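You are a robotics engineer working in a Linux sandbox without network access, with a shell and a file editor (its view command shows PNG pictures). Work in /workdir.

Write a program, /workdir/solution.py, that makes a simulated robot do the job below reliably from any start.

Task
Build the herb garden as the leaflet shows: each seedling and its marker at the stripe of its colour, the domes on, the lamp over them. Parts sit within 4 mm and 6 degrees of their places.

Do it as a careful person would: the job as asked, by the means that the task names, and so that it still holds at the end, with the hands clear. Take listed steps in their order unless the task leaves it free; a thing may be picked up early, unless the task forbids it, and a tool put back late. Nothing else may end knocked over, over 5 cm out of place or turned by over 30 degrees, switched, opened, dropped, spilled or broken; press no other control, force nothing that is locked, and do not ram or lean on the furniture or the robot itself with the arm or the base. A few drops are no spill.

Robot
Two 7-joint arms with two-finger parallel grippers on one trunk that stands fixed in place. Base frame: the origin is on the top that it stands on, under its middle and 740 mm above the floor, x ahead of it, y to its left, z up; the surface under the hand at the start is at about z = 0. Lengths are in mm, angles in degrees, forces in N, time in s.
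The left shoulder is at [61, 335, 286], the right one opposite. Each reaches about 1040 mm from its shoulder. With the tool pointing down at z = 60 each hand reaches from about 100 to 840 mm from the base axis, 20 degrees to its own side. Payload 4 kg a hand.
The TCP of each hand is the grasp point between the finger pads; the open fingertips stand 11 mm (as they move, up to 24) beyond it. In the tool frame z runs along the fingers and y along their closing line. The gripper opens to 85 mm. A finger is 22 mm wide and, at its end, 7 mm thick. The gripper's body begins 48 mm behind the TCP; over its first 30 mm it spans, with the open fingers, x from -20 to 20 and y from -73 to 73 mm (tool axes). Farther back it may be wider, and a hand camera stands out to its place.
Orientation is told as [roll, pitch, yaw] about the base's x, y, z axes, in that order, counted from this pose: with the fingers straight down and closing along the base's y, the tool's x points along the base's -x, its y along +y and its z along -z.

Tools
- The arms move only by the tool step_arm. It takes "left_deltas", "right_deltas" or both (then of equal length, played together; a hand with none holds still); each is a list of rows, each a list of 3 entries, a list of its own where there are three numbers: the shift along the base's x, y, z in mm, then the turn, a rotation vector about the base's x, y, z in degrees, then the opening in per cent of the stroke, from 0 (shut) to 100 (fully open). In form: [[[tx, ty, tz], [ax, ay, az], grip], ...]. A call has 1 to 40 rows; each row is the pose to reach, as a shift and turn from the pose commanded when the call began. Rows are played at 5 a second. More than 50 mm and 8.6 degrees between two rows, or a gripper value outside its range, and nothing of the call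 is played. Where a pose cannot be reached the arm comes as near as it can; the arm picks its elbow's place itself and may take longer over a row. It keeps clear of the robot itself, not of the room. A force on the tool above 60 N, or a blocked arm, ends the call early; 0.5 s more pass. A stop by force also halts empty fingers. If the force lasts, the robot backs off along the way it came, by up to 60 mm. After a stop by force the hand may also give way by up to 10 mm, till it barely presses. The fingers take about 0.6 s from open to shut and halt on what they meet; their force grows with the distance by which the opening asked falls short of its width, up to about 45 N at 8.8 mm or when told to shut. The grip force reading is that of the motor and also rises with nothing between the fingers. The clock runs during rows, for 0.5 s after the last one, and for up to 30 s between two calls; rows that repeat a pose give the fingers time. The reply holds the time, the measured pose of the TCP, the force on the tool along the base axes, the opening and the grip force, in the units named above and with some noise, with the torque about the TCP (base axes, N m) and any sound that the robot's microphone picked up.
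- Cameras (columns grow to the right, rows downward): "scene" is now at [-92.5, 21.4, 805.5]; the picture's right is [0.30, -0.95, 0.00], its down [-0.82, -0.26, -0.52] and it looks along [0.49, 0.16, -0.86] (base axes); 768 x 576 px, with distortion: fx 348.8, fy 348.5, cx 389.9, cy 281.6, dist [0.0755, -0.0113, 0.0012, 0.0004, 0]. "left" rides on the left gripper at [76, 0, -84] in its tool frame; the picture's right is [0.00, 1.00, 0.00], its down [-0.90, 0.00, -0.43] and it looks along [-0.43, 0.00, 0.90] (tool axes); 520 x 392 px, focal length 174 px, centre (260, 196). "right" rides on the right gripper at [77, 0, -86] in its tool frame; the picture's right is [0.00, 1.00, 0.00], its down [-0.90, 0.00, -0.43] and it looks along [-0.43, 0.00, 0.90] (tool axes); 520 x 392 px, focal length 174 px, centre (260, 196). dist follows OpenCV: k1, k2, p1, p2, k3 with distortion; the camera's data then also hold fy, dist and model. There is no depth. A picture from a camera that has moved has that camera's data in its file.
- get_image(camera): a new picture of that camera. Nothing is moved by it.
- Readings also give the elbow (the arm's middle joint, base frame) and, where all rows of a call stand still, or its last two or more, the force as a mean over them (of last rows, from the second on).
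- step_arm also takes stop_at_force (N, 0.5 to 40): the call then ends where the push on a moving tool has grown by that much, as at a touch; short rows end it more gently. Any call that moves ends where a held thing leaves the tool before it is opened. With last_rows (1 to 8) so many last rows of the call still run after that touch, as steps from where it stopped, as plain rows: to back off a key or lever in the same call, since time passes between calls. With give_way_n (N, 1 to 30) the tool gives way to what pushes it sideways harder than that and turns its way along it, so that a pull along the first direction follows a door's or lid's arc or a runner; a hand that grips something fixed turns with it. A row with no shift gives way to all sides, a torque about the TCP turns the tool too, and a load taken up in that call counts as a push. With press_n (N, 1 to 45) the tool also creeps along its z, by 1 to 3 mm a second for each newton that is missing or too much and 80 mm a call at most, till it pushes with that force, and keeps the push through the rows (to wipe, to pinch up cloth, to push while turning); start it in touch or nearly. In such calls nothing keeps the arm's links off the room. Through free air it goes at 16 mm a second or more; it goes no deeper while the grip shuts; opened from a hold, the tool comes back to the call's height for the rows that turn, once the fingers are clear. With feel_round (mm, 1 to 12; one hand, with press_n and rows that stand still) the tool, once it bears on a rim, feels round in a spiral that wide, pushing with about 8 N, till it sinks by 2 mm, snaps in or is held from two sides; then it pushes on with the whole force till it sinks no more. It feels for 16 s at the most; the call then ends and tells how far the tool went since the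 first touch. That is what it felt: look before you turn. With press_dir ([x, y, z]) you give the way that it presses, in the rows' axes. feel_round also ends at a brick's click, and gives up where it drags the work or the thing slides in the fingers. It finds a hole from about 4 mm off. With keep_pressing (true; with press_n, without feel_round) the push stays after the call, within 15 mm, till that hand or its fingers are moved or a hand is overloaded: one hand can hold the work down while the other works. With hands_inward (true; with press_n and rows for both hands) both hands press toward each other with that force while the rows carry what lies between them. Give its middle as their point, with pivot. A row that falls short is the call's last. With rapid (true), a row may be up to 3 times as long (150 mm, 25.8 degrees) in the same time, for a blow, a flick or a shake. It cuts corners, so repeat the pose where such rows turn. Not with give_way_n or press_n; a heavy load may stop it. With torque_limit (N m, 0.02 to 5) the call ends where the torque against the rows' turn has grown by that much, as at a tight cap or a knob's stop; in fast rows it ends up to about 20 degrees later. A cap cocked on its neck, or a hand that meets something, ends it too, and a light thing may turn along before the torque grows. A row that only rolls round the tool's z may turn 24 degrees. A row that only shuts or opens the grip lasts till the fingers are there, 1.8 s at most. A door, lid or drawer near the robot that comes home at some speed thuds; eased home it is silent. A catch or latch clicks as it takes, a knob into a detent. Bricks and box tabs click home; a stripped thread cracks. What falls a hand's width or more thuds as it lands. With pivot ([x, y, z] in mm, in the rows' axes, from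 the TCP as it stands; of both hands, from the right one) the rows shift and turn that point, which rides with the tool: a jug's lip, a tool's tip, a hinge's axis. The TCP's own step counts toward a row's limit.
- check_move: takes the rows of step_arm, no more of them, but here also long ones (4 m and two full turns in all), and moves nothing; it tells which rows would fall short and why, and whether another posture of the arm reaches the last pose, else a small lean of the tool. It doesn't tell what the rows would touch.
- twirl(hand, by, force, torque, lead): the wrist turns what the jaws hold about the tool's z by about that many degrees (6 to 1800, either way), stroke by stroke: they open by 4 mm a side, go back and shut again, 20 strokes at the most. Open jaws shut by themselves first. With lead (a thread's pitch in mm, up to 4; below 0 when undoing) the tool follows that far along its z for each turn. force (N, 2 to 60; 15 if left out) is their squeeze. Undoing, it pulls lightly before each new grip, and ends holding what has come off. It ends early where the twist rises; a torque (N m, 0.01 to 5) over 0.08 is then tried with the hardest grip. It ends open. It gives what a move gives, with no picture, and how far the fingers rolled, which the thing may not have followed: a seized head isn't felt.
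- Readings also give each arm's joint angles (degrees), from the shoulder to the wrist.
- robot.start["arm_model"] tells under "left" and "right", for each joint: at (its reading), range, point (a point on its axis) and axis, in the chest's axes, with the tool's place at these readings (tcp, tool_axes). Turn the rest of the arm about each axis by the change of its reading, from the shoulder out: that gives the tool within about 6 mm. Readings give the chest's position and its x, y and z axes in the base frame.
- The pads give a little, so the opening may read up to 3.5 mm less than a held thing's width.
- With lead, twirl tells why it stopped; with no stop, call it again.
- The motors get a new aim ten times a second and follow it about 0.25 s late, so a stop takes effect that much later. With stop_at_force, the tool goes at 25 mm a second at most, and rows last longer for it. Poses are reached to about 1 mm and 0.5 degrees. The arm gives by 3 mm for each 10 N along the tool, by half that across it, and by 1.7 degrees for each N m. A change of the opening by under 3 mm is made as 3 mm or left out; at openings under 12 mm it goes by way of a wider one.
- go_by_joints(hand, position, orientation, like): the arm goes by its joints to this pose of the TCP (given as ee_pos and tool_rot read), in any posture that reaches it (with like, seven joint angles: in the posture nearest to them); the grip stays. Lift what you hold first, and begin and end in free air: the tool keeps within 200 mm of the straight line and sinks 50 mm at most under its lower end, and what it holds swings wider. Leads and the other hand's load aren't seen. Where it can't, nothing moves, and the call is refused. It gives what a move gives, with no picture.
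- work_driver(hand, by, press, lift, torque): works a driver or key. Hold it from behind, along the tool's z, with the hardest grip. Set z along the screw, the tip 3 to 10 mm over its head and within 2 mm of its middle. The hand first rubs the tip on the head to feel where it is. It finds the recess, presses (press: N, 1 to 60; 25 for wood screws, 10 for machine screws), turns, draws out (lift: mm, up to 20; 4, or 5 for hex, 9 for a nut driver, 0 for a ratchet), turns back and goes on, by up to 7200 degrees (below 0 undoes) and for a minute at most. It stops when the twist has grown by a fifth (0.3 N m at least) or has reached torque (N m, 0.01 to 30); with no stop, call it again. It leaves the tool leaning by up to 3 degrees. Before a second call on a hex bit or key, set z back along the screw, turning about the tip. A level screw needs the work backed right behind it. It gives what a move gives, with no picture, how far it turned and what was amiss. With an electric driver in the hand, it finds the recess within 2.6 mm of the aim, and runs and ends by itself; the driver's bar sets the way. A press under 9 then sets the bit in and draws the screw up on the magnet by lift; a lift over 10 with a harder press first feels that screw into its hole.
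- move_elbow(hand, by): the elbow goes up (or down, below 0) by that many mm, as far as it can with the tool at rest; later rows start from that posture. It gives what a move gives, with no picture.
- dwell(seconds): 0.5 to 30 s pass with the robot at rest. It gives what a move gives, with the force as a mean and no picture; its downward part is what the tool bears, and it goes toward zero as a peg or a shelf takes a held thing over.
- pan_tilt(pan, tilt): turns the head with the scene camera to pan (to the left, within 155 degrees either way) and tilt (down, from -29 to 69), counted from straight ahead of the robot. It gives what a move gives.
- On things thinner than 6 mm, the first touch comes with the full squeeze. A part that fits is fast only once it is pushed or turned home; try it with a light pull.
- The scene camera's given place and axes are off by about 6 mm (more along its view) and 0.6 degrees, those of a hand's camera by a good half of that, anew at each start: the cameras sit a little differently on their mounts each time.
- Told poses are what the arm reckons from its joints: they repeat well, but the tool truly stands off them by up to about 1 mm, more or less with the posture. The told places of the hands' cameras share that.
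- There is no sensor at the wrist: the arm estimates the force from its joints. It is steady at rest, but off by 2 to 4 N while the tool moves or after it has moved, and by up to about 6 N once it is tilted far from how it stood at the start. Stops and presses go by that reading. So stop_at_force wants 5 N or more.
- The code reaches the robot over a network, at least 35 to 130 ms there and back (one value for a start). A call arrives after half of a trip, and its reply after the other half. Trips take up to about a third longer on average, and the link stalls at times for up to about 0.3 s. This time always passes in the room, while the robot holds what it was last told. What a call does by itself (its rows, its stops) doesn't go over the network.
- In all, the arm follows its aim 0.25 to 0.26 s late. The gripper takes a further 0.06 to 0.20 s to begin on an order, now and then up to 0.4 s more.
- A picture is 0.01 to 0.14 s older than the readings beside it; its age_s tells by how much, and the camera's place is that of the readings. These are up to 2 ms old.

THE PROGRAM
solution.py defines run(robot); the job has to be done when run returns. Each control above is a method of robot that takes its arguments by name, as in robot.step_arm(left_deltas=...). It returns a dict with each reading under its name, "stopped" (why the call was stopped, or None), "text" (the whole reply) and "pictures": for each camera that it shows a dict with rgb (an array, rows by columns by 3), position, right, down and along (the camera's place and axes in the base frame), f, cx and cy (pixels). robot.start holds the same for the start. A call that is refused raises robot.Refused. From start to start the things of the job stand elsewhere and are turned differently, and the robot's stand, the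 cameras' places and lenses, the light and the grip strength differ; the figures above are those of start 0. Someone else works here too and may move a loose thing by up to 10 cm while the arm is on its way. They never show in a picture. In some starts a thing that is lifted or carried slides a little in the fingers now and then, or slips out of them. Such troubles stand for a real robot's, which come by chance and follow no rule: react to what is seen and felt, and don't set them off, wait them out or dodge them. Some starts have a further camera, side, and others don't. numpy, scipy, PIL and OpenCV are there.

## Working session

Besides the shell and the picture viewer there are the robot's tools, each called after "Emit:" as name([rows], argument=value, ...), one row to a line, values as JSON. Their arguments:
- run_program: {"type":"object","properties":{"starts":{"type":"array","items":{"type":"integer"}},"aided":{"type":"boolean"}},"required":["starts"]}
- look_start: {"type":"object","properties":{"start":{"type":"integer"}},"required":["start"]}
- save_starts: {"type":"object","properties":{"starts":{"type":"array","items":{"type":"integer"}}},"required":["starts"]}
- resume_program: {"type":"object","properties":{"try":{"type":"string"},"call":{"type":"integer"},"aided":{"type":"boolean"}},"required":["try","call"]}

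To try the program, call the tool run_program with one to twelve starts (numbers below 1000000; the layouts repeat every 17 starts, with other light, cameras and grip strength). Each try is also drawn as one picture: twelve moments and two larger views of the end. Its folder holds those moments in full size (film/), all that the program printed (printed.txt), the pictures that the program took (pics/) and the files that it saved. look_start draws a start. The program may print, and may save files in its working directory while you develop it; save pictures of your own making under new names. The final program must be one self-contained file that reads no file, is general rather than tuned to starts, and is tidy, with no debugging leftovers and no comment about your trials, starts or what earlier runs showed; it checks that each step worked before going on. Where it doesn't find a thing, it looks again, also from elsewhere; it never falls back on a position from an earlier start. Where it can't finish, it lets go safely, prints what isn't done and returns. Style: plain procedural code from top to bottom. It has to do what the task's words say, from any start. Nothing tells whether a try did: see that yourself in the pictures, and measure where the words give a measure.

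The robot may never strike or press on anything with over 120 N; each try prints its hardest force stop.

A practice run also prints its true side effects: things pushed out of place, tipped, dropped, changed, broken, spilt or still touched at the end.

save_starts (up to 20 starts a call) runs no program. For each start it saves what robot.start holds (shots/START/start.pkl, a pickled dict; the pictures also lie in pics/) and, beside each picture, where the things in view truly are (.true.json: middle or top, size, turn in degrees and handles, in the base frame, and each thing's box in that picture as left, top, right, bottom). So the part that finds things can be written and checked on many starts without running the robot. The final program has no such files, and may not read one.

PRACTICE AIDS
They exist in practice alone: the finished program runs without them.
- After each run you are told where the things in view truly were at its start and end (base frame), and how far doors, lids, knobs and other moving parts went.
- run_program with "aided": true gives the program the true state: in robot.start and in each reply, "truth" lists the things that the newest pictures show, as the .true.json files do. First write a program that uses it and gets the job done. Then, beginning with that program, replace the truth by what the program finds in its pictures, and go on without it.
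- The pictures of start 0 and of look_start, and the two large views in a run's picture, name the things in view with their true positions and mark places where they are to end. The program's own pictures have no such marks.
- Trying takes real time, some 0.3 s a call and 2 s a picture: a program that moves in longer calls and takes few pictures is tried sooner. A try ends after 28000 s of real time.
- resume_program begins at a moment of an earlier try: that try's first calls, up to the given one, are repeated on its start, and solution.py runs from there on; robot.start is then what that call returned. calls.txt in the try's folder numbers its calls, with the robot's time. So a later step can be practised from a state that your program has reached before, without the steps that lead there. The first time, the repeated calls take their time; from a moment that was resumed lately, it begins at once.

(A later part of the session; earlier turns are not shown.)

```bash
cd /workdir; grep -n "^== " runs/027_start138/log.txt | tail -12; awk '/^== post call/{f=1} f' runs/027_start138/log.txt | cut -c1-210 | head -150
```

```text
1364:== found dome 2 #812 lost False on None at [205.0, 302.0, 29.0] tilt 180 true [([205.0, 301.0, 30.0], 180, -76.0)]
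1422:== ok dome 2 tries 4
1423:== dome 3 call 853 t 1535 wall 2609
1465:== ok dome 3 tries 1
1466:== post call 879 t 1578 wall 2691
1509:== found post #908 lost False on None at [456.0, 94.0, 25.0] tilt 79 true [([456.0, 93.0, 26.0], 101, -180.0)]
1529:== found post #922 lost False on None at [420.0, 98.0, 24.0] tilt 100 true [([421.0, 96.0, 22.0], 99, -179.0)]
1590:== ok post tries 2
1591:== lamp call 960 t 1736 wall 2955
1620:== found lamp #979 lost False on None at [465.0, 146.0, 13.0] tilt 0 true []
1964:== ok lamp tries 4
1969:== end t 1992 wall 3441
== post call 879 t 1578 wall 2691
    grasp post c3 left [17, 527, 172, -45, 0, 0] at [0, 0, 166] w14+16 0.1s
  #880 step r t1581 n10 [262.1, 91.1, 339.6] [0.4, -0.1, -23.4] F[-1.1, -1.9, -0.1] w66.8 f0.1 q[38, 27, -43, 73, 18, 87, 77] 
  #881 step r t1584 n9 [416.2, -203.1, 339.9] [0.0, -0.1, -84.4] F[0.4, 0.6, -1.9] w66.8 f0.1 q[-1, 11, -25, 90, 5, 81, 71] 
  #882 step r t1586 n9 [322.0, -452.4, 340.1] [-0.1, 0.0, -145.0] F[-1.4, -1.6, 0.3] w66.8 f0.0 q[-26, -3, -1, 103, 0, 80, 60] 
  #883 step l t1589 n7 [494.1, 525.2, 340.2] [0.1, 0.0, 155.8] F[0.0, 0.3, -0.8] w30.0 f0.0 q[-17, 23, 12, 72, -5, 86, 52] 
  #884 step l t1592 n6 [566.9, 482.0, 218.2] [-0.2, 0.0, 151.5] F[0.3, 0.3, 0.7] w30.0 f0.1 q[-12, 34, 9, 77, -5, 70, 49] 
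  #885 picture left
    rec rack sp0.8 m0.94 s0.94 n117 d[-0.0, -0.2, -0.1, 0.0, 0.0, -0.1]
    rec post sp0.8 m0.60 s0.60 n42 d[-0.1, -0.3, -0.1, -0.0, 0.1, 0.5]
    rec rack sp0.8 m0.94 s0.94 n117 d[-0.0, -0.0, -0.1, 0.0, 0.0, -0.0]
  #886 step l t1592 n1 [566.9, 480.9, 217.6] [-0.1, -0.1, 152.1] F[-0.1, 0.5, 0.0] w30.0 f0.0 q[-12, 34, 9, 77, -5, 70, 48] 
  #887 step l t1595 n9 [566.6, 480.6, 175.8] [-0.1, -0.1, 152.0] F[0.0, 0.6, 0.3] w30.0 f0.1 q[-12, 36, 8, 81, -5, 64, 49] 
  #888 picture left
    rec rack sp0.8 m0.94 s0.94 n120 d[-0.0, 0.2, -0.2, 0.0, 0.0, -0.0]
    rec post sp0.8 m0.41 s0.41 n50 d[-0.1, 0.3, 0.0, -0.0, -0.4, 0.3]
  #889 step l t1596 n2 [567.3, 480.7, 171.8] [-0.1, -0.1, 152.0] F[-0.4, 1.0, -0.2] w30.0 f0.0 q[-12, 36, 8, 81, -5, 63, 49] 
  #890 step l t1597 n2 [567.3, 480.7, 171.8] [-0.1, -0.1, 152.0] F[-0.3, 0.9, 0.1] w14.0 f38.0 q[-12, 36, 8, 81, -5, 63, 49] 
  #891 step l t1599 n6 [566.5, 481.1, 231.9] [-0.1, -0.1, 152.0] F[1.4, -0.2, -0.7] w14.0 f37.5 q[-12, 33, 8, 75, -5, 72, 48] 
  #892 step l t1601 n9 [527.2, 318.0, 304.8] [0.1, 0.0, 135.3] F[0.4, -0.5, 0.0] w14.0 f37.4 q[2, 22, 2, 79, -1, 79, 44] 
  #893 step l t1603 n7 [422.7, 174.4, 304.5] [-0.1, 0.1, 115.4] F[1.0, 1.1, 0.6] w43.6 f0.0 q[17, 13, -8, 93, 2, 75, 40] 
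post: it has slipped out of the fingers
  #894 step l t1605 n4 [435.2, 152.4, 227.0] [0.2, -0.4, 119.9] F[-0.1, -0.4, -0.7] w85.2 f0.0 q[19, 20, -8, 98, 3, 63, 32] 
  #895 picture left
    rec post sp2.0 m0.00 s0.00 n0 d[0.0, 0.0, 0.0, 0.0, 0.0, 0.0]
    rec post sp2.0 m0.03 s0.03 n43 d[-0.0, 0.1, 0.0, 0.3, -0.0, 0.0]
  #896 step l t1608 n9 [477.8, 372.8, 225.9] [0.3, -11.5, 73.2] F[-0.6, -0.4, -0.7] w85.2 f0.0 q[-5, 18, -9, 102, 16, 59, 94] 
  #897 step l t1610 n8 [681.5, 438.5, 211.1] [0.2, -15.0, 59.8] F[-0.1, 2.1, 1.2] w85.2 f0.1 q[-8, 42, -7, 64, 19, 67, 116] 
  #898 picture left
    pin post m0.22 [788.0, 612.0, 7.0] tilt 90 flat
  #899 step l t1615 n7 [495.8, 382.5, 227.5] [0.3, -13.3, 54.2] F[0.7, 0.9, -1.1] w85.2 f0.1 q[-8, 18, -12, 103, 18, 54, 113] 
  #900 step l t1616 n6 [398.2, 167.1, 228.0] [0.1, -0.2, 20.2] F[1.0, 0.3, 2.1] w85.2 f0.0 q[3, 16, -29, 105, 9, 61, 124] 
  #901 picture left
    rec post sp2.0 m0.00 s0.00 n0 d[0.0, 0.0, 0.0, 0.0, 0.0, 0.0]
    rec post sp2.0 m0.00 s0.00 n0 d[0.0, 0.0, 0.0, 0.0, 0.0, 0.0]
  #902 step l t1618 n2 [398.2, 167.7, 279.8] [-0.1, -0.2, 20.3] F[1.1, 0.9, -1.0] w85.2 f0.2 q[1, 13, -30, 99, 7, 70, 127] 
  #903 go_b l t1620 n0 [398.5, 167.5, 280.0] [0.0, 0.0, 20.3] F[1.0, 0.6, -0.4] w85.2 f0.0 q[24, 11, -2, 99, 0, 70, 134] 
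  #904 step l t1623 n10 [421.6, 152.9, 280.2] [0.1, -0.1, 94.4] F[0.1, -0.4, 1.3] w85.2 f0.0 q[31, 14, 7, 95, -2, 71, 62] 
  #905 step l t1625 n10 [444.6, 138.3, 280.6] [0.3, -0.2, 168.6] F[0.3, -0.4, -0.1] w85.2 f0.0 q[41, 18, 21, 90, -7, 73, -8] 
  #906 step l t1628 n10 [467.8, 123.0, 280.1] [0.1, 0.2, -116.8] F[0.7, 1.0, -0.3] w85.2 f0.1 q[51, 24, 36, 86, -14, 75, -77] 
  #907 step l t1630 n9 [478.4, 116.3, 181.6] [-0.1, 0.0, -80.2] F[0.4, 0.3, 1.5] w85.2 f0.1 q[54, 33, 42, 94, -24, 63, -105] 
  #908 picture left
    pin post m0.93 [373.0, 52.0, 6.0] tilt 79 free
== found post #908 lost False on None at [456.0, 94.0, 25.0] tilt 79 true [([456.0, 93.0, 26.0], 101, -180.0)]
    grasp post PINCH c45 left [-33, 389, 28, 58, 0, -9] at [0, 14, 43] w14+16 5.5s
    grasp post DRAG left [-31, 461, 56, 31, 0, 0] by [-55.0, 0.0, 0.0] lean 0 0.2s
  #909 step l t1639 n3 [478.1, 115.7, 278.9] [-0.1, -0.2, -80.3] F[-0.7, -0.3, -1.0] w0.0 f28.5 q[55, 27, 44, 83, -19, 77, -109] 
  #910 go_b l t1642 n0 [478.4, 116.1, 279.7] [-0.3, -0.1, -80.0] F[1.0, -0.2, -0.4] w0.0 f28.4 q[28, 23, 2, 82, -1, 75, -126] 
  #911 step l t1644 n9 [464.0, 101.7, 279.7] [-0.3, 0.0, -144.5] F[-0.4, 0.0, -1.6] w0.0 f29.1 q[22, 23, -12, 82, 5, 75, -69] 
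  #912 step l t1647 n9 [456.8, 93.7, 159.9] [0.1, 0.0, 180.0] F[0.3, 1.0, 0.1] w0.0 f29.3 q[18, 31, -19, 96, 12, 55, -41] 
  #913 step l t1649 n6 [456.0, 93.7, 81.2] [0.1, 0.1, -180.0] F[0.1, 0.0, -0.7] w0.0 f28.6 q[20, 38, -16, 101, 14, 43, -43] 
  #914 step l t1652 n13 [456.6, 94.1, 59.6] [0.1, 0.1, -179.9] F[0.0, 0.8, 0.9] w0.0 f29.0 q[21, 40, -15, 102, 15, 40, -44] stopped in row 12 (left hand): the force on the tool changed by as much as was asked; 
  #915 step l t1654 n10 [402.3, 94.1, 51.2] [0.2, 0.4, -179.9] F[2.1, 0.8, 5.5] w0.0 f27.9 q[25, 37, -14, 112, 15, 33, -49] 
  #916 step l t1656 n7 [400.9, 94.3, 119.7] [0.1, 0.1, -179.9] F[0.0, -0.7, -0.6] w0.0 f28.0 q[23, 29, -17, 108, 12, 44, -46] 
  #917 step l t1658 n5 [398.8, 51.1, 227.2] [-0.1, 0.1, -180.0] F[-0.3, 0.3, -0.3] w85.2 f0.1 q[26, 23, -19, 94, 8, 64, -47] 
  #918 picture left
    rec post sp2.0 m0.00 s0.00 n0 d[0.0, 0.0, 0.0, 0.0, 0.0, 0.0]
    rec post sp2.0 m0.26 s0.26 n16 d[0.3, 1.5, -0.1, -2.0, 0.4, -0.2]
  #919 step l t1660 n9 [413.5, 70.7, 227.5] [0.1, 0.0, 115.5] F[0.7, -0.9, -0.5] w85.2 f0.0 q[12, 26, -35, 94, 16, 66, 13] 
  #920 step l t1664 n8 [420.4, 82.3, 182.0] [-0.2, 0.1, 79.8] F[0.4, 0.1, 0.5] w85.2 f0.1 q[6, 31, -42, 98, 23, 59, 44] 
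  #921 move l t1665 n0 [420.3, 82.3, 181.9] [-0.1, 0.1, 79.8] F[0.2, 1.0, 0.7] w85.2 f0.1 q[20, 26, -21, 99, 11, 56, 56] 
  #922 picture left
    pin post m0.87 [513.0, 112.0, 40.0] tilt 100 free
== found post #922 lost False on None at [420.0, 98.0, 24.0] tilt 100 true [([421.0, 96.0, 22.0], 99, -179.0)]
    grasp post PINCH c38 left [-40, 514, 44, -128, 0, -18] at [0, 19, 82] w14+16 6.6s
  #923 step l t1675 n6 [403.5, 78.9, 181.7] [10.9, 0.1, 39.1] F[-0.2, -0.5, -0.8] w30.0 f0.1 q[19, 34, -30, 90, 18, 72, 87] 
  #924 step l t1677 n6 [431.6, 94.3, 159.9] [18.5, 0.0, 11.7] F[1.1, 1.4, 0.3] w30.0 f0.1 q[21, 41, -32, 86, 30, 78, 107] 
  #925 picture left
    rec post sp0.8 m0.93 s0.93 n53 d[0.0, -0.2, -0.1, -0.0, -0.0, 0.2]
    rec lamp sp0.8 m0.84 s0.84 n73 d[0.8, -0.4, 0.1, 0.0, 0.0, 0.0]
    rec lamp sp3.0 m0.83 s0.83 n73 d[1.0, -0.7, 0.2, 0.0, -0.0, -0.2]
    rec post sp0.8 m0.93 s0.93 n53 d[-0.0, 0.1, -0.1, -0.0, -0.0, 0.0]
  #926 step l t1678 n1 [432.0, 93.1, 160.4] [18.4, 0.0, 12.3] F[-0.4, 1.3, 0.0] w30.0 f0.0 q[21, 41, -32, 85, 30, 78, 106] 
  #927 step l t1683 n23 [430.9, 93.3, 47.7] [18.5, 0.0, 12.2] F[-0.2, 1.2, -0.2] w30.0 f0.1 q[23, 50, -29, 91, 35, 64, 100] 
  #928 picture left
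    rec post sp0.8 m0.60 s0.48 n52 d[0.1, 0.1, -0.1, 0.0, -0.0, -0.2]
    rec post sp3.0 m0.60 s0.48 n52 d[0.1, 0.2, -0.3, 0.0, -0.0, -0.3]
  #929 step l t1684 n2 [431.9, 93.1, 44.2] [18.4, 0.0, 12.3] F[-1.3, -0.2, 0.3] w30.0 f0.0 q[23, 51, -28, 91, 35, 64, 100] 
  #930 step l t1685 n2 [432.1, 93.1, 45.2] [18.5, 0.0, 11.7] F[-1.1, 0.6, 1.6] w14.0 f37.4 q[23, 51, -29, 91, 36, 64, 101] 
  #931 step l t1687 n6 [431.2, 93.8, 103.5] [18.4, 0.0, 11.8] F[0.1, 0.0, -1.6] w14.0 f38.2 q[22, 45, -31, 89, 32, 71, 104] 
  #932 picture left
    held post [0.94, 0.94, 0.93] d[-0.6, -0.3, 0.4, -0.0, 0.2, 0.2]
    grasp post MEET c20 at [340, 0, 320] leans 41 45 own 15 q [-1, 20, 14] [-44, 83, -51] w14+16 0.8s
  #933 step l t1690 n9 [398.9, 87.3, 319.9] [17.0, 2.0, 17.2] F[0.2, 0.3, -1.9] w14.0 f37.9 q[21, 30, -35, 71, 21, 100, 109] 
  #934 step l t1693 n9 [255.5, -27.4, 319.5] [2.1, 22.1, 68.5] F[1.3, -0.5, 0.2] w14.0 f38.3 q[16, 10, -35, 100, -16, 64, 68] 
  #935 step l t1695 n8 [339.6, 0.2, 320.4] [-11.0, 40.2, 113.0] F[-1.0, -0.4, 1.2] w14.0 f37.9 q[10, -7, -34, 124, -20, 21, 34] 
  #936 picture left
    held post [0.96, 0.94, 0.94] d[-1.3, -0.5, -1.2, -0.0, -1.4, 0.0]
  #937 step r t1698 n9 [296.2, -398.0, 407.5] [-4.7, -18.3, -179.4] F[-1.2, -0.1, 1.6] w30.0 f0.0 q[-20, 4, -5, 86, 1, 108, 15] 
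  #938 step r t1700 n9 [403.7, -134.7, 407.5] [-11.7, -45.4, 128.4] F[-0.9, -2.8, 1.0] w30.0 f0.0 q[-6, 17, -5, 86, -41, 97, -54] 
  #939 step r t1702 n9 [391.1, -105.6, 375.9] [-12.0, -45.4, 128.5] F[1.1, -1.3, 2.5] w30.0 f0.1 q[-3, 16, -6, 92, -42, 90, -53] 
  #940 picture right
    rec post sp2.0 m0.72 s0.72 n30 d[-1.0, 1.0, -0.1, -0.0, 0.2, 0.2]
  #941 step r t1705 n8 [381.0, -79.7, 350.7] [-12.4, -45.8, 129.3] F[1.6, 0.3, -0.3] w30.0 f0.2 q[0, 17, -8, 97, -43, 84, -51] 
  #942 picture right
    rec post sp2.0 m0.80 s0.80 n43 d[-0.0, 0.6, 0.7, 0.1, -0.0, -0.0]
  #943 step r t1706 n3 [378.4, -73.8, 344.9] [-12.4, -45.8, 129.3] F[0.2, 1.8, 0.0] w30.0 f0.0 q[0, 17, -8, 98, -43, 82, -51] 
  #944 step r t1708 n2 [378.4, -74.0, 345.0] [-12.3, -45.8, 128.8] F[0.7, 0.6, -0.3] w14.0 f37.6 q[0, 17, -8, 98, -44, 82, -51] 
  #945 step l t1709 n2 [339.4, 0.2, 320.3] [-11.0, 40.1, 112.9] F[-1.4, -0.2, 1.3] w24.0 f0.1 q[10, -7, -34, 124, -20, 21, 34] 
  #946 step l t1711 n8 [301.3, 46.0, 387.7] [-11.1, 40.2, 112.9] F[-0.1, -0.8, 1.7] w24.0 f0.0 q[14, -21, -21, 120, -26, 41, 41] 
  #947 step l t1713 n9 [382.1, 347.8, 387.1] [-4.4, 16.2, 147.1] F[-0.3, -0.9, 0.7] w24.0 f0.0 q[-6, -10, 4, 103, -7, 72, 44] 
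  #948 step l t1716 n9 [246.8, 552.2, 339.7] [0.0, -0.3, 170.1] F[0.2, -0.2, 0.4] w24.0 f0.0 q[-22, -4, 26, 104, 2, 80, 58] 
  #949 step r t1718 n8 [272.8, -79.0, 345.2] [-7.0, -22.6, 178.3] F[0.1, 1.0, 0.4] w14.0 f37.7 q[17, 13, -20, 91, -15, 91, -38] 
  #950 step r t1720 n8 [249.3, -3.3, 345.5] [-2.7, 0.4, -132.0] F[0.2, 0.9, -0.6] w14.0 f37.2 q[31, 11, -32, 89, 3, 80, -15] 
  #951 step r t1722 n8 [178.1, 95.9, 306.2] [-0.2, 15.1, -101.3] F[-1.0, -2.0, 0.6] w14.0 f38.0 q[40, 12, -40, 98, 9, 58, -4] 
  #952 picture right
    held post [0.8, 0.8, 0.8] d[1.9, -0.2, 0.5, 0.0, 0.7, -0.0]
    rec deck sp0.8 m0.95 s0.95 n245 d[-0.2, 0.4, 0.1, -0.0, 0.0, 0.0]
    rec tank sp0.8 m0.91 s1.00 n94 d[-0.1, -0.6, 0.5, 0.0, -0.0, -0.0]
  #953 step r t1723 n1 [178.6, 95.1, 297.3] [0.1, 14.3, -101.3] F[0.3, 0.3, 0.4] w14.0 f37.6 q[41, 13, -40, 99, 10, 57, -5] 
  #954 step r t1726 n13 [178.4, 95.8, 232.9] [0.0, 14.3, -101.3] F[-1.8, -1.2, 1.2] w14.0 f37.8 q[42, 18, -40, 107, 16, 46, -10] 
  #955 picture right
    held post [0.79, 0.79, 0.8] d[1.7, -0.0, 0.4, -0.0, 0.6, -0.0]
    rec deck sp0.8 m0.93 s0.93 n234 d[-0.2, 0.1, 0.3, 0.0, 0.0, -0.0]
    rec tank sp0.8 m0.87 s1.00 n88 d[0.2, -0.7, 0.4, 0.0, -0.0, 0.1]
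  #956 step r t1728 n2 [178.4, 94.9, 229.0] [0.0, 14.3, -101.3] F[0.1, -0.6, 2.0] w14.0 f37.1 q[42, 18, -40, 107, 16, 45, -10] 
  #957 step r t1732 n20 [178.2, 95.3, 186.9] [0.0, 14.2, -100.8] F[-0.6, -1.0, 3.7] w14.0 f38.2 q[45, 21, -37, 112, 20, 38, -14] stopped in row 20 (right hand): the force on the tool changed by as much as was a
   depth 0 [-0.1  0.2 -2.2 -0.1 -0.   0.2] True
  #958 step r t1734 n2 [178.2, 95.3, 186.8] [0.0, 14.2, -100.8] F[-0.4, -0.5, 2.5] w23.6 f0.1 q[45, 21, -37, 112, 20, 38, -14] 
  #959 step r t1736 n6 [178.5, 94.6, 242.1] [0.0, 14.2, -100.8] F[-1.0, -1.4, 1.8] w23.6 f0.1 q[41, 17, -40, 106, 15, 48, -8] 
  #960 picture right
    rec deck sp0.8 m0.91 s0.91 n243 d[-0.2, 1.0, 0.2, -0.0, -0.0, -0.1]
    rec tank sp0.8 m0.86 s0.95 n101 d[0.5, -0.6, 0.2, 0.0, 0.0, -0.0]
    rec post sp2.0 m0.90 s0.90 n28 d[-0.0, -0.5, -0.8, 0.1, -0.1, 0.2]
== ok post tries 2
== lamp call 960 t 1736 wall 2955
    grasp lamp c5 left [-28, 499, 27, -61, 0, 0] at [-32, 0, 27] w32+16 0.4s
  #961 step r t1740 n10 [352.7, -86.8, 339.4] [-0.1, 9.0, -117.4] F[-1.2, -0.5, -0.4] w23.6 f0.1 q[10, 5, -28, 96, -1, 71, 25] 
  #962 step r t1743 n10 [324.0, -453.2, 340.2] [0.1, -0.1, -145.1] F[-0.9, -1.3, -0.6] w23.6 f0.1 q[-22, -3, 3, 103, 0, 80, 60] 
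  #963 step l t1746 n8 [447.3, 405.8, 340.3] [-0.2, -0.1, 130.7] F[-0.4, 0.2, -1.4] w48.0 f0.1 q[-4, 11, 9, 88, -2, 81, 62] 
  #964 step l t1748 n7 [506.0, 137.9, 340.1] [0.1, -0.5, 95.6] F[-0.1, 1.4, -0.7] w48.0 f0.1 q[20, 25, -6, 69, 3, 87, 59] 
  #965 step l t1750 n7 [499.9, 94.9, 125.0] [0.0, 0.1, 90.9] F[-0.6, 0.9, 0.1] w48.0 f0.0 q[24, 37, -6, 91, 5, 53, 57] 
  #966 picture left
    rec lamp sp0.8 m0.85 s0.85 n145 d[0.2, -1.7, -0.2, 0.0, -0.0, 0.0]
    rec lamp sp3.0 m0.84 s0.84 n145 d[0.2, -1.8, -0.2, -0.0, 0.0, -0.0]
    rec lamp sp0.8 m0.84 s0.84 n145 d[0.0, -0.1, -0.1, -0.0, 0.0, -0.0]
    rec lamp sp3.0 m0.84 s0.84 n145 d[0.0, -0.1, -0.1, -0.0, 0.0, -0.0]
  #967 step l t1751 n1 [501.1, 92.8, 125.0] [0.0, 0.1, 90.9] F[-0.7, 0.1, 0.0] w48.0 f0.1 q[24, 37, -6, 90, 5, 53, 57] 
  #968 step l t1756 n19 [499.9, 93.1, 30.3] [0.0, 0.1, 90.9] F[-1.0, 0.5, 0.2] w48.0 f0.0 q[25, 46, -6, 95, 6, 40, 56] 
  #969 picture left
    rec lamp sp0.8 m0.92 s0.92 n46 d[0.6, -0.2, 0.0, -0.0, 0.0, 0.0]
  #970 step l t1757 n2 [501.5, 92.6, 27.5] [0.0, 0.1, 90.9] F[0.2, -0.2, -0.2] w48.0 f0.0 q[24, 46, -6, 95, 6, 40, 56] 
  #971 step l t1758 n2 [501.4, 92.8, 27.3] [0.0, 0.1, 90.9] F[0.5, 0.1, -0.3] w32.0 f37.8 q[24, 46, -6, 95, 6, 40, 56] 
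  #972 step l t1760 n6 [501.4, 93.4, 87.4] [0.0, 0.1, 90.9] F[0.4, 0.0, -0.7] w32.0 f37.2 q[25, 40, -5, 93, 4, 48, 57] 
  #973 step l t1762 n9 [418.4, 91.9, 262.0] [-0.1, 0.2, 112.3] F[0.7, 0.6, -2.4] w32.0 f37.5 q[30, 19, -4, 92, 2, 69, 33] 
  #974 step l t1764 n5 [314.6, 111.6, 262.5] [-0.1, 0.2, 140.6] F[0.0, 1.0, -0.5] w62.0 f0.1 q[38, 7, -3, 108, 0, 65, -2] 
lamp: it has slipped out of the fingers
  #975 step l t1765 n3 [308.7, 114.9, 227.8] [0.3, -0.3, 140.1] F[0.1, 0.3, 0.5] w84.8 f0.0 q[37, 9, -4, 113, 0, 59, -1] 
  #976 picture left
    rec lamp sp2.0 m0.00 s0.00 n0 d[0.0, 0.0, 0.0, 0.0, 0.0, 0.0]
```

```bash
cd /workdir; sed -n 1620,1720p runs/027_start138/log.txt | cut -c1-180
```

```text
== found lamp #979 lost False on None at [465.0, 146.0, 13.0] tilt 0 true []
    grasp lamp c5 left [-21, 428, 28, 118, 0, 0] at [0, 62, 28] w25+16 0.4s
  #980 step l t1776 n9 [447.0, 121.2, 244.7] [0.1, -0.1, 106.7] F[-0.1, -0.2, -0.7] w41.2 f0.2 q[27, 21, -2, 92, 1, 67, 44] 
  #981 step l t1778 n9 [453.6, 143.7, 244.2] [0.4, -0.1, 173.4] F[0.4, 1.0, -1.1] w41.2 f0.1 q[35, 21, 14, 94, -6, 67, -13] 
  #982 step l t1781 n9 [458.7, 166.1, 244.5] [-0.1, 0.0, -119.6] F[0.0, -0.2, -1.5] w41.2 f0.0 q[42, 21, 28, 95, -10, 67, -72] 
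  #983 step l t1783 n8 [460.9, 179.0, 160.0] [-0.1, 0.0, -82.6] F[-1.1, 0.1, 0.3] w41.2 f0.0 q[45, 28, 34, 104, -19, 54, -99] 
  #984 picture left
    rec lamp sp0.8 m0.95 s0.95 n76 d[-0.9, 0.1, 0.0, 0.0, -0.0, 0.2]
    rec lamp sp0.8 m0.96 s0.96 n76 d[-0.0, 0.0, 0.1, 0.0, -0.0, 0.0]
  #985 step l t1784 n1 [459.5, 178.9, 160.1] [0.0, 0.0, -82.2] F[-0.3, 0.5, -0.4] w41.2 f0.0 q[45, 28, 35, 104, -19, 54, -100] 
  #986 step l t1790 n26 [459.9, 178.8, 31.8] [0.0, 0.0, -82.1] F[-1.0, 1.5, -0.6] w41.2 f0.0 q[38, 41, 26, 111, -30, 35, -91] 
  #987 picture left
    rec lamp sp0.8 m0.77 s0.77 n85 d[0.8, -0.6, 0.4, 0.0, 0.0, -0.2]
    rec lamp sp3.0 m0.73 s0.73 n85 d[0.8, -0.7, 0.6, -0.0, 0.0, -0.3]
  #988 step l t1791 n2 [460.9, 178.8, 28.9] [0.0, 0.0, -82.2] F[-1.0, 1.5, -0.1] w41.2 f0.1 q[38, 42, 26, 110, -30, 35, -90] 
  #989 step l t1792 n2 [460.9, 178.8, 28.9] [0.0, 0.0, -82.7] F[-0.1, 1.0, 0.2] w24.8 f37.9 q[38, 42, 25, 110, -30, 35, -90] 
  #990 step l t1794 n6 [460.9, 178.8, 88.7] [0.0, 0.1, -82.7] F[0.2, 0.1, -0.9] w24.8 f37.7 q[41, 35, 30, 108, -25, 43, -94] 
  #991 step l t1796 n9 [430.2, 154.1, 263.3] [0.1, -0.1, -104.7] F[-1.1, 0.7, -2.9] w24.8 f37.9 q[49, 17, 32, 96, -10, 69, -90] 
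  #992 step l t1798 n8 [344.6, 108.0, 263.5] [-0.1, 0.0, -163.3] F[1.8, 1.5, -0.6] w24.8 f37.9 q[52, 10, 18, 104, -3, 66, -51] 
  #993 step l t1801 n8 [257.6, 89.9, 263.5] [0.0, 0.0, 137.8] F[0.2, -0.2, 0.0] w24.8 f37.9 q[56, 3, 6, 112, 0, 65, -8] 
  #994 step l t1803 n8 [178.7, 96.6, 263.9] [0.2, 0.2, 78.7] F[-1.0, 0.7, -0.9] w24.8 f37.7 q[60, -3, -2, 118, 0, 65, 39] 
  #995 picture left
    held lamp [0.89, 0.89, 0.89] d[-1.1, -0.4, 0.1, -0.0, 0.6, 0.0]
    rec deck sp0.8 m0.82 s0.82 n112 d[-0.8, 2.2, 0.5, -0.0, 0.0, -0.1]
    rec deck sp3.0 m0.73 s0.73 n103 d[-0.8, 2.3, 0.6, -0.0, -0.0, -0.1]
    rec post sp0.8 m0.97 s0.97 n26 d[0.2, 0.1, -0.0, -0.2, 0.3, 0.3]
  #996 step l t1804 n1 [178.6, 98.3, 254.2] [0.0, -0.3, 79.3] F[-1.0, -0.2, -1.5] w24.8 f37.8 q[60, -2, -3, 119, 0, 63, 38] 
  #997 step l t1805 n2 [178.6, 98.3, 245.7] [0.0, -0.4, 79.3] F[0.8, 0.1, 0.4] w24.8 f37.8 q[60, -2, -3, 121, 0, 62, 38] 
  #998 picture left
    held lamp [0.86, 0.86, 0.86] d[-1.0, -0.4, 0.1, -0.0, 0.6, 0.0]
    rec deck sp0.8 m1.00 s1.00 n61 d[0.2, -0.5, 0.5, -0.0, -0.0, 0.1]
    rec post sp0.8 m0.98 s0.98 n26 d[0.0, 0.1, -0.0, -0.1, -0.1, 0.1]
  #999 step l t1806 n2 [178.2, 98.9, 241.2] [0.0, -0.3, 79.3] F[-0.3, 1.0, -1.1] w24.8 f37.7 q[60, -2, -3, 121, 0, 61, 38] 
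  #1000 step l t1807 n13 [178.7, 98.5, 238.6] [0.0, -0.3, 79.3] F[0.3, 1.4, 0.8] w24.8 f37.9 q[60, -1, -3, 122, 0, 60, 38] stopped in row 4 (left hand): the force on the tool chang
   depth 0 [ 0.5 -0.1 20.1 -0.  -0.1 -0.1] True
  #1001 step l t1808 n2 [178.3, 98.6, 245.6] [0.0, -0.3, 79.3] F[0.1, 1.3, -2.1] w24.8 f37.9 q[60, -2, -3, 121, 0, 62, 38] 
  #1002 picture left
    held lamp [0.86, 0.85, 0.86] d[-1.0, -0.3, 0.1, 0.0, 0.7, 0.0]
    rec deck sp0.8 m1.00 s1.00 n62 d[-0.0, -0.0, 0.5, -0.0, -0.0, -0.0]
    rec post sp0.8 m0.99 s0.99 n28 d[0.1, 0.0, -0.0, -0.1, -0.0, 0.0]
  #1003 step l t1810 n2 [178.4, 99.3, 241.5] [0.0, -0.3, 79.3] F[-0.3, 0.6, -0.8] w24.8 f37.9 q[60, -2, -3, 121, 0, 61, 38] 
  #1004 step l t1811 n13 [178.9, 98.6, 238.7] [-0.1, 0.0, 79.3] F[-0.2, 0.8, 1.1] w24.8 f37.6 q[60, -2, -3, 122, 0, 60, 38] stopped in row 4 (left hand): the force on the tool chan
   depth 0 [ 0.8 -0.6 20.  -0.3 -0.1 -0.1] True
  #1005 step l t1812 n2 [177.6, 99.4, 245.7] [0.0, -0.4, 79.3] F[1.1, 0.4, -2.5] w24.8 f37.7 q[60, -2, -3, 121, 0, 62, 38] 
  #1006 picture left
    held lamp [0.89, 0.9, 0.9] d[-0.9, -0.3, -0.0, -0.0, 0.7, 0.0]
    rec deck sp0.8 m1.00 s1.00 n62 d[-0.0, -0.3, 0.4, -0.0, -0.0, -0.1]
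    rec post sp0.8 m0.99 s0.99 n28 d[0.3, 0.2, -0.0, -0.4, -0.0, 0.0]
  #1007 step l t1813 n2 [178.4, 101.6, 240.7] [0.0, -0.4, 79.3] F[0.1, 0.9, -0.3] w24.8 f37.9 q[59, -2, -3, 122, 0, 60, 38] 
  #1008 step l t1814 n13 [178.9, 100.7, 238.7] [0.2, 0.2, 79.4] F[0.5, -0.3, 0.8] w24.8 f38.0 q[59, -2, -3, 122, 0, 60, 39] stopped in row 4 (left hand): the force on the tool chan
   depth 0 [ 0.2 -0.2 20.4 -0.   0.3  0.1] True
  #1009 step l t1816 n2 [178.3, 101.4, 245.2] [0.2, 0.2, 79.3] F[0.2, -0.3, -1.6] w24.8 f38.0 q[59, -2, -3, 121, 0, 61, 39] 
  #1010 picture left
    held lamp [0.89, 0.87, 0.89] d[-1.1, -0.3, 0.2, -0.0, 0.7, 0.0]
    rec deck sp0.8 m1.00 s1.00 n78 d[-0.2, -0.1, 0.5, 0.0, -0.0, -0.0]
    rec post sp0.8 m0.99 s0.99 n27 d[0.0, 0.0, -0.0, -0.0, 0.0, -0.0]
  #1011 step l t1817 n2 [176.8, 100.4, 241.0] [-0.1, 0.0, 79.4] F[-0.6, -0.1, -0.3] w24.8 f36.9 q[59, -2, -3, 122, 0, 60, 38] 
  #1012 step l t1818 n13 [177.3, 98.8, 238.6] [-0.2, 0.0, 79.3] F[-0.6, 1.0, -0.3] w24.8 f37.9 q[59, -2, -4, 122, 0, 60, 38] stopped in row 4 (left hand): the force on the tool cha
   depth 0 [-0.2 -0.7 20.3  0.1 -0.2 -0. ] True
  #1013 step l t1819 n2 [177.2, 100.1, 246.0] [-0.3, 0.0, 79.3] F[-0.3, 0.4, -1.3] w24.8 f37.9 q[59, -2, -4, 121, 0, 61, 38] 
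  #1014 step l t1820 n3 [178.1, 100.9, 262.8] [0.2, -0.2, 79.3] F[-0.4, 0.9, -0.9] w24.8 f37.3 q[59, -3, -3, 118, 0, 65, 39] 
  #1015 picture left
    held lamp [0.9, 0.9, 0.9] d[-1.2, -0.3, 0.3, -0.0, 0.7, -0.0]
    rec deck sp0.8 m1.00 s1.00 n102 d[0.3, 0.3, 0.4, -0.0, -0.0, 0.1]
    rec post sp0.8 m0.95 s0.95 n30 d[-0.1, 0.0, -0.0, -0.0, -0.0, -0.0]
  #1016 step l t1821 n1 [178.3, 101.5, 253.2] [0.2, 0.0, 79.3] F[-0.7, 0.1, -1.1] w24.8 f37.6 q[59, -3, -3, 120, 0, 63, 39] 
  #1017 step l t1822 n2 [178.4, 100.4, 245.7] [0.1, 0.2, 79.4] F[0.1, 0.3, -0.4] w24.8 f37.5 q[59, -2, -4, 121, 0, 61, 39] 
  #1018 picture left
    held lamp [0.88, 0.86, 0.88] d[-1.0, -0.3, 0.1, -0.0, 0.6, 0.0]
    rec deck sp0.8 m0.99 s0.99 n90 d[-0.2, 0.3, 0.5, -0.0, 0.0, -0.1]
    rec post sp0.8 m0.99 s0.99 n27 d[0.0, -0.0, 0.0, 0.1, 0.0, 0.0]
  #1019 step l t1823 n2 [179.3, 101.2, 241.0] [0.1, 0.1, 79.4] F[-0.1, 0.1, -0.7] w24.8 f37.4 q[58, -2, -3, 122, 0, 60, 39] 
  #1020 step l t1825 n13 [179.9, 100.4, 238.5] [0.1, 0.2, 79.4] F[0.2, 0.7, 1.0] w24.8 f37.4 q[58, -2, -4, 122, 0, 60, 39] stopped in row 4 (left hand): the force on the tool chang
   depth 0 [ 0.2 -0.1 20.  -0.   0.1  0.1] True
  #1021 step l t1826 n2 [180.0, 101.2, 245.6] [0.1, 0.2, 79.4] F[-0.5, 0.5, -0.8] w24.8 f37.8 q[58, -2, -4, 121, 0, 61, 39] 
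  #1022 picture left
    held lamp [0.91, 0.89, 0.92] d[-1.1, -0.3, 0.1, -0.0, 0.6, 0.0]
    rec deck sp0.8 m1.00 s1.00 n79 d[-0.1, -0.2, 0.6, 0.0, -0.0, 0.1]
    rec post sp0.8 m0.99 s0.99 n26 d[-0.1, 0.2, -0.0, -0.2, -0.0, 0.3]
  #1023 step l t1827 n2 [176.7, 102.5, 240.9] [0.1, 0.1, 79.3] F[-0.7, -0.2, -0.5] w24.8 f37.9 q[58, -2, -4, 122, 0, 60, 39] 
  #1024 step l t1828 n13 [177.0, 101.4, 238.7] [0.0, 0.3, 79.3] F[-1.2, 1.6, 0.5] w24.8 f38.1 q[58, -2, -4, 122, 0, 60, 39] stopped in row 4 (left hand): the force on the tool chan
   depth 0 [-0.1 -0.5 20.3  0.   0.1 -0.3] True
  #1025 step l t1829 n2 [177.1, 102.7, 245.4] [0.0, 0.4, 79.4] F[0.6, 0.7, -2.4] w24.8 f37.7 q[58, -3, -4, 122, 0, 61, 39] 
  #1026 picture left
    held lamp [0.89, 0.87, 0.89] d[-1.2, -0.3, 0.2, -0.0, 0.6, 0.0]
    rec deck sp0.8 m1.00 s1.00 n101 d[0.1, 0.3, 0.6, -0.0, -0.0, 0.0]
    rec post sp0.8 m0.98 s0.98 n27 d[-0.1, 0.0, 0.0, 0.1, 0.0, -0.0]
  #1027 step l t1831 n2 [178.2, 100.5, 241.3] [0.0, 0.4, 79.9] F[0.0, 0.6, -2.1] w24.8 f37.9 q[58, -2, -4, 122, 0, 60, 38] 
  #1028 step l t1832 n13 [178.8, 99.6, 238.5] [-0.1, 0.8, 79.8] F[0.3, 0.4, 0.2] w24.8 f37.7 q[58, -2, -4, 122, -1, 59, 39] stopped in row 4 (left hand): the force on the tool chan
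   depth 0 [-0.  -0.4 19.4 -0.5  0.   0.2] True
  #1029 step l t1833 n2 [178.6, 101.1, 245.9] [-0.1, 0.4, 79.8] F[-0.5, -0.4, -2.5] w24.8 f37.5 q[58, -3, -4, 121, 0, 61, 38] 
  #1030 picture left
    held lamp [0.89, 0.86, 0.9] d[-1.1, -0.3, 0.0, -0.0, 0.6, 0.0]
    rec deck sp0.8 m1.00 s1.00 n74 d[0.0, -0.1, 0.6, -0.0, -0.0, -0.0]
    rec post sp0.8 m0.98 s0.98 n25 d[0.1, -0.1, 0.0, 0.2, -0.0, -0.1]
  #1031 step l t1834 n2 [179.5, 102.7, 240.8] [0.2, -0.1, 79.4] F[-0.8, 1.1, -1.9] w24.8 f37.5 q[58, -2, -4, 122, 0, 60, 39] 
  #1032 step l t1836 n13 [179.7, 101.8, 238.6] [0.1, 0.0, 79.4] F[-0.5, 1.4, 1.1] w24.8 f37.8 q[58, -2, -4, 122, 0, 60, 39] stopped in row 4 (left hand): the force on the tool chan
   depth 0 [ 0.3  0.3 20.3  0.2  0.1 -0.1] True
  #1033 step l t1836 n2 [179.6, 102.0, 246.0] [0.1, 0.0, 79.4] F[-1.2, 0.8, -1.9] w24.8 f38.0 q[58, -2, -4, 121, 0, 61, 39] 
  #1034 step l t1838 n3 [178.2, 100.5, 262.7] [0.1, -0.1, 79.3] F[0.4, 0.5, -0.4] w24.8 f38.5 q[58, -3, -4, 118, 0, 65, 39] 
  #1035 picture left
```

```bash
cd /workdir; cat tmp/show.py; sed -n 1,225p src/b_models.py
```

```text
exec(open('/workdir/tmp/dev.py').read())
# show.py run scale x0 y0 x1 y1 n n n ...  (n with suffix r = raw)
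run=sys.argv[1]; sc=float(sys.argv[2]); x0,y0,x1,y1=[int(int(a)*sc) for a in sys.argv[3:7]]
ims=[]
for a in sys.argv[7:]:
    v=load_view(run,int(a.rstrip('r'))); im=overlay(v,sc,[] if a.endswith('r') else None)[y0:y1,x0:x1].copy()
    cv2.putText(im,a,(5,20),0,.7,(0,255,255),2); ims.append(im)
mont(ims,'tmp/a.png',max(1,min(len(ims),1700//(x1-x0))))
# ---------------------------------------------------------------- shapes
# A model is a list of convex pieces. A row of a piece's "edges" holds a point, the edge's
# direction, the normals of the two faces that meet there and the radius of its rounding.

def edge_rows(points, along, normal_a, normal_b, rounding=0.):
    columns = [np.broadcast_to(v, np.shape(points)) for v in (points, along, normal_a, normal_b)]
    return np.hstack(columns + [np.full((len(points), 1), rounding)])


def stations(a, b):
    """Points spread between a and b, clear of both ends."""
    count = int(np.ceil(norm(b - a) ** 0.7 * 0.7))
    return a + np.outer((np.arange(count) + 0.75) / (count + 0.5), b - a)


def spokes(count):
    angles = np.arange(count) * 2 * np.pi / count
    return np.c_[np.cos(angles), np.sin(angles), np.zeros(count)]


def convex(corners, colour, edges, **more):
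    planes = np.unique(ConvexHull(corners).equations.round(4), axis=0)
    middle = (corners.min(0) + corners.max(0)) / 2
    return dict(corners=corners, planes=planes, middle=middle, radius=norm(corners - middle).max(),
                colour=colour, edges=np.vstack(edges), **more)


def box(x, y, z, colour=None, rounding=0.):
    low, high = np.sort(np.array([x, y, z], float)).T
    middle, half, axes = (low + high) / 2, (high - low) / 2 - rounding, np.eye(3)
    edges = []
    for axis, sign_a, sign_b in itertools.product(range(3), (-1, 1), (-1, 1)):
        a, b = sign_a * axes[axis - 1], sign_b * axes[axis - 2]
        centre, arm = middle + (a + b) * half, axes[axis] * half
        edges.append(edge_rows(stations(centre - arm, centre + arm), axes[axis], a, b, rounding))
    return convex(np.array(list(itertools.product(x, y, z)), float), colour, edges)


def plate(contour, thickness, colour, rounding):
    """An upright flat piece from its (x, z) contour, counterclockwise."""
    corners, face = np.insert(np.array(contour, float), 1, 0., axis=1), np.array([0., thickness / 2, 0.])
    sides = np.roll(corners, -1, axis=0) - corners
    normals, edges = unit(np.cross(sides, -face)), []
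    for corner, side, normal, before in zip(corners, sides, normals, np.roll(normals, 1, axis=0)):
        edges.append(edge_rows(stations(corner - face, corner + face), unit(face), normal, before, rounding))
        edges += [edge_rows(stations(corner, corner + side) + out, unit(side), normal, unit(out), rounding)
                  for out in (face, -face)]
    return convex(np.vstack([corners + face, corners - face]), colour, edges)


def lathe(profile, colour=None, at=(0., 0.), rounding=0.):
    """A round piece from its (radius, height) profile, bottom first."""
    profile, foot, up = np.array(profile, float), np.r_[at, 0.], np.array([0., 0., 1.])
    slopes = unit(np.diff(profile, axis=0))
    normals = np.vstack([[0., -1.], slopes[:, ::-1] * [1, -1], [0., 1.]])
    out, edges = spokes(int(profile[:, 0].max() * 1.2) + 12), []
    for (radius, z), below, above in zip(profile, normals, normals[1:]):
        edges.append(edge_rows(foot + radius * out + z * up, np.cross(up, out),
                               below[0] * out + below[1] * up, above[0] * out + above[1] * up, rounding))
    corners = np.vstack([foot + radius * spokes(14) + z * up for radius, z in profile])
    return convex(corners, colour, edges, profile=profile, foot=foot)


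def mark(corners, colour=None):
    """An outline on a level face that looks up: a hole, a slot or a stripe."""
    corners, up = np.array(corners, float), [0., 0., 1.]
    sides = zip(corners, np.roll(corners, -1, axis=0))
    if len(corners) > 4:
        edges = [edge_rows(corners, unit(np.roll(corners, -1, axis=0) - np.roll(corners, 1, axis=0)), up, up)]
    else:
        edges = [edge_rows(stations(a, b), unit(b - a), up, up) for a, b in sides]
    return dict(corners=corners, middle=corners.mean(0), colour=colour, edges=np.vstack(edges))


def round_mark(x, y, z, radius, colour=None):
    return mark(np.array([x, y, z]) + radius * spokes(int(radius * 1.2) + 12), colour)


def square_mark(x, y, z, length, width):
    return mark([(x + i * length / 2, y + j * width / 2, z) for i, j in ((-1, -1), (1, -1), (1, 1), (-1, 1))])


def solids(model):
    return [piece for piece in model if "planes" in piece]


# ---------------------------------------------------------------- the kit
# Each part's origin lies in the middle of its underside; the tank's socket is on its +y side.

HERBS = {"basil": "red", "thyme": "purple", "chives": "yellow"}
STATIONS = (-80., 0., 80.)              # x of the deck's holes, stripes and slots
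HOLE_Y, STRIPE_Y, SLOT_Y = 12., -27.6, -42.
RING, SOCKET_Y, LAMP_ARM = (118., 36.), 74.3, 62.
RACK_SLOTS, RACK_POST = (-52., 0., 52.), -102.
OUTLINE_ONLY = 0.01                     # a rounded edge shows only where it bounds the silhouette
WOODINESS = np.array([[1.5], [0.], [-1.5]])     # red less blue: blind to the green and black edges of the socket


def seedling_model(colour):
    return [lathe([(19, 33), (19, 58)], colour), lathe([(14.6, 0), (19, 33)]),
            round_mark(0, 0, 58, 16.1, "other"), dict(lathe([(7, 58), (15, 72), (13, 81)]), edges=None)]


def marker_model(colour):
    stem = [(-3.4, 0), (3.4, 0), (6.6, 4.6), (6.6, 22), (-6.6, 22), (-6.6, 4.6)]
    return [box((-16.2, 16.2), (-2, 2), (24.4, 50.6), colour, OUTLINE_ONLY),
            box((-16.2, 16.2), (-4.7, 4.7), (22, 24.4), colour, OUTLINE_ONLY), plate(stem, 2.5, colour, OUTLINE_ONLY)]


def post_model(x=0., z=0.):
    return [box((x - 7, x + 7), (-7, 7), (z, z + 190), "wood", 1.)]


def rack_model():
    return [box((-127, 83), (-25, 25), (0, 30), "wood")]


MODELS = {
    "tank": [box((-140, 140), (side * 58.3, side * 62.3), (0, 62), "green", 1.8) for side in (-1, 1)]
    + [box((side * 136, side * 140), (-62.3, 62.3), (0, 62), "green", 1.8) for side in (-1, 1)]
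    + [dict(box((-138, 138), (-60, 60), (0, 4), "green"), edges=None),
       box((-12.4, 12.4), (SOCKET_Y - 12.4, SOCKET_Y + 12.4), (0, 56.5), "green"),
       square_mark(0, SOCKET_Y, 56.5, 15, 15),
       lathe([(16, 4), (16, 25)], "green", RING), round_mark(*RING, 25, 13.6)],
    "deck": [box((-135, 135), (-57.5, 57.5), (0, 6), "white"), round_mark(*RING, 6, 5.6)]
    + [box((x - 3, x + 3), (-51, -21), (6, 22), "white", 1.) for x in (-40, 40)]
    + [round_mark(x, HOLE_Y, 6, 24, "other") for x in STATIONS]
    + [square_mark(x, STRIPE_Y, 6, 34, 10) for x in STATIONS]
    + [square_mark(x, SLOT_Y, 6, 15.2, 4.3) for x in STATIONS],
    "float": [lathe([(12.5, 0), (12.5, 16)], "white"), lathe([(3.5, 16), (3.5, 74)], "orange")],
    "pot": [lathe([(18.7, 0), (23.5, 38)], "clay"), lathe([(28, 38), (28, 41)], "clay"),
            lathe([(23.5, 41), (23.5, 52)], "clay"), round_mark(0, 0, 52, 20)],
    "dome": [lathe([(28.3, 0), (28.3, 44), (26, 51), (22.6, 55), (17, 59)], "clear", rounding=OUTLINE_ONLY)],
    "lamp": [box((-110, 110), (-16, 16), (0, 25), "green", 3.5),
             box((-12.4, 12.4), (14, LAMP_ARM - 12.4), (13, 25), "green"),
             box((-12.4, 12.4), (LAMP_ARM - 12.4, LAMP_ARM + 12.4), (0, 25), "green")],
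    "post": [dict(post_model()[0], channels=WOODINESS)],
    "rack": rack_model(),
    "full rack": rack_model() + post_model(RACK_POST, 6.)
    + [box((x - 16.2, x + 16.2), (-2, 2), (32.4, 58.6)) for x in RACK_SLOTS],
    "robot": [lathe([(54, 0), (54, 58)]), box((-55, 48), (-32, 32), (58, 115)), box((-110, 72), (-31, 31), (76, 105)),
              lathe([(18, 115), (18, 900)])] + [lathe([(48, 0), (48, 330)], at=(60, y)) for y in (330, -330)],
}
MODELS.update({herb + " seedling": seedling_model(colour) for herb, colour in HERBS.items()})
MODELS.update({herb + " marker": marker_model(colour) for herb, colour in HERBS.items()})


# ---------------------------------------------------------------- the robot's build

SHOULDER = {"left": np.array([60., 330., 286.]), "right": np.array([60., -330., 286.])}
SIDE = {"left": 1, "right": -1}
JOINT_SIGNS = {"left": np.array([-1, 1, 1, 1, 1, 1, 1]), "right": np.array([1, 1, -1, 1, -1, 1, -1])}
UPPER_ARM, FOREARM, HAND_LENGTH = 421., 314.5, 309.5
TOLD_DOWN = np.diag([-1., 1., -1., 1.])     # the tool's axes where its orientation reads zero
CAMERA_AHEAD = np.diag([1., -1., -1., 1.])  # fingers down, the camera on the +x side
STROKE = 85.


def fingertip(width):
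    """How far the fingertips stand beyond the TCP at this opening."""
    return np.sqrt(57.15 ** 2 - (width / 2 - 5.5) ** 2) - 32.8


def finger_spans(width):
    """The x, y and z spans in the tool frame of both pads and of the links behind them."""
    tip, gap = fingertip(width), width / 2
    pad = [((-11, 11), (gap, gap + 7.5), (tip - 38, tip)), ((-11, 11), (gap + 7, gap + 14), (tip - 45, tip - 7))]
    links = [((-20, 20), (gap + 2, gap + 26), (-48, tip - 42)), ((-20, 20), (0, 58 + width * 0.18), (-95, -48))]
    return [[(x, (side * y[0], side * y[1]), z) for x, y, z in spans for side in (-1, 1)] for spans in (pad, links)]


HAND_BODY = [((-40, 40), (-38, 38), (-140, -75)), ((-62, -30), (-20, 20), (-140, -87)),
             ((52, 105), (-28, 28), (-140, -82)), ((-46, 85), (-48, 48), (-190, -140))]


def skin(spans, spacing):
    """Points on the faces of boxes."""
    points = []
    for span in spans:
        axes = [np.linspace(a, b, int(np.ceil(abs(b - a) / spacing)) + 1) for a, b in span]
        grid = np.stack(np.meshgrid(*axes, indexing="ij"), -1)
        shell = np.ones(grid.shape[:3], bool)
        shell[1:-1, 1:-1, 1:-1] = False
        points.append(grid[shell])
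    return np.vstack(points)


def posture(hand, T):
    """The joint angles with the elbow up, and the elbow's and the wrist's place, for one pose or many."""
    wrist = T[..., :3, 3] - HAND_LENGTH * T[..., :3, 2]
    arm = wrist - SHOULDER[hand]
    span, out, up = norm(arm), unit(arm * [1., 1., 0.]), np.array([0., 0., 1.])
    fold = np.clip((span ** 2 - UPPER_ARM ** 2 - FOREARM ** 2) / (2 * UPPER_ARM * FOREARM), -1., 1.)
    bend = np.arccos(fold)
    lift = np.arccos(arm[..., 2] / span) - np.arctan2(FOREARM * np.sin(bend), UPPER_ARM + FOREARM * fold)
    upper, fore, under = (out * np.sin(angle)[..., None] + up * np.cos(angle)[..., None]
                          for angle in (lift, lift + bend, lift + bend + np.pi / 2))
    local = np.stack([under, np.cross(up, out), fore], -2) @ T[..., :3, :3]
    angles = [bearing(arm), np.degrees(lift), 0 * lift, np.degrees(bend), bearing(local[..., 2]), tilt(local),
              -bearing(local[..., 2, :])]
    return np.stack(angles, -1) * JOINT_SIGNS[hand], SHOULDER[hand] + UPPER_ARM * upper, wrist


def strain(hand, T):
    """A cost for nearing the joints' limits and the wrist's straight pose; over 100 is out of reach."""
    q = np.moveaxis(posture(hand, T)[0], -1, 0)
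    spare = np.array([105 - abs(q[0]), 143.5 - q[3], (q[3] - 18) * 0.5, 80 - abs(q[4]), q[5] - 8, 114 - q[5],
                      (165 - abs(q[6])) * 0.5])
    return np.sum(np.maximum(1 - spare / 15, 0) ** 2 * 12 + np.clip(2 - spare, 0, 2) * 8 + (spare < 0) * 100, 0)


def to_polar(hand, T):
    """The wrist's azimuth and radius round the shoulder, the TCP's height, the tool's heading and leans."""
    arm = T[..., :3, 3] - HAND_LENGTH * T[..., :3, 2] - SHOULDER[hand]
    pitch, roll = np.degrees([-np.arcsin(np.clip(T[..., 2, 0], -1., 1.)), np.arctan2(-T[..., 2, 1], -T[..., 2, 2])])
    return np.array([bearing(arm), norm(arm[..., :2]), T[..., 2, 3], wrap(bearing(T[..., 0]) - bearing(arm)), pitch, roll])


def from_polar(hand, polar):
    azimuth, radius, z, heading, pitch, roll = polar
    T = pose(z=z, yaw=azimuth + heading, pitch=pitch, roll=roll) @ CAMERA_AHEAD
    T[:2, 3] = SHOULDER[hand][:2] + radius * pose(yaw=azimuth)[:2, 0] + HAND_LENGTH * T[:2, 2]
    return T
```

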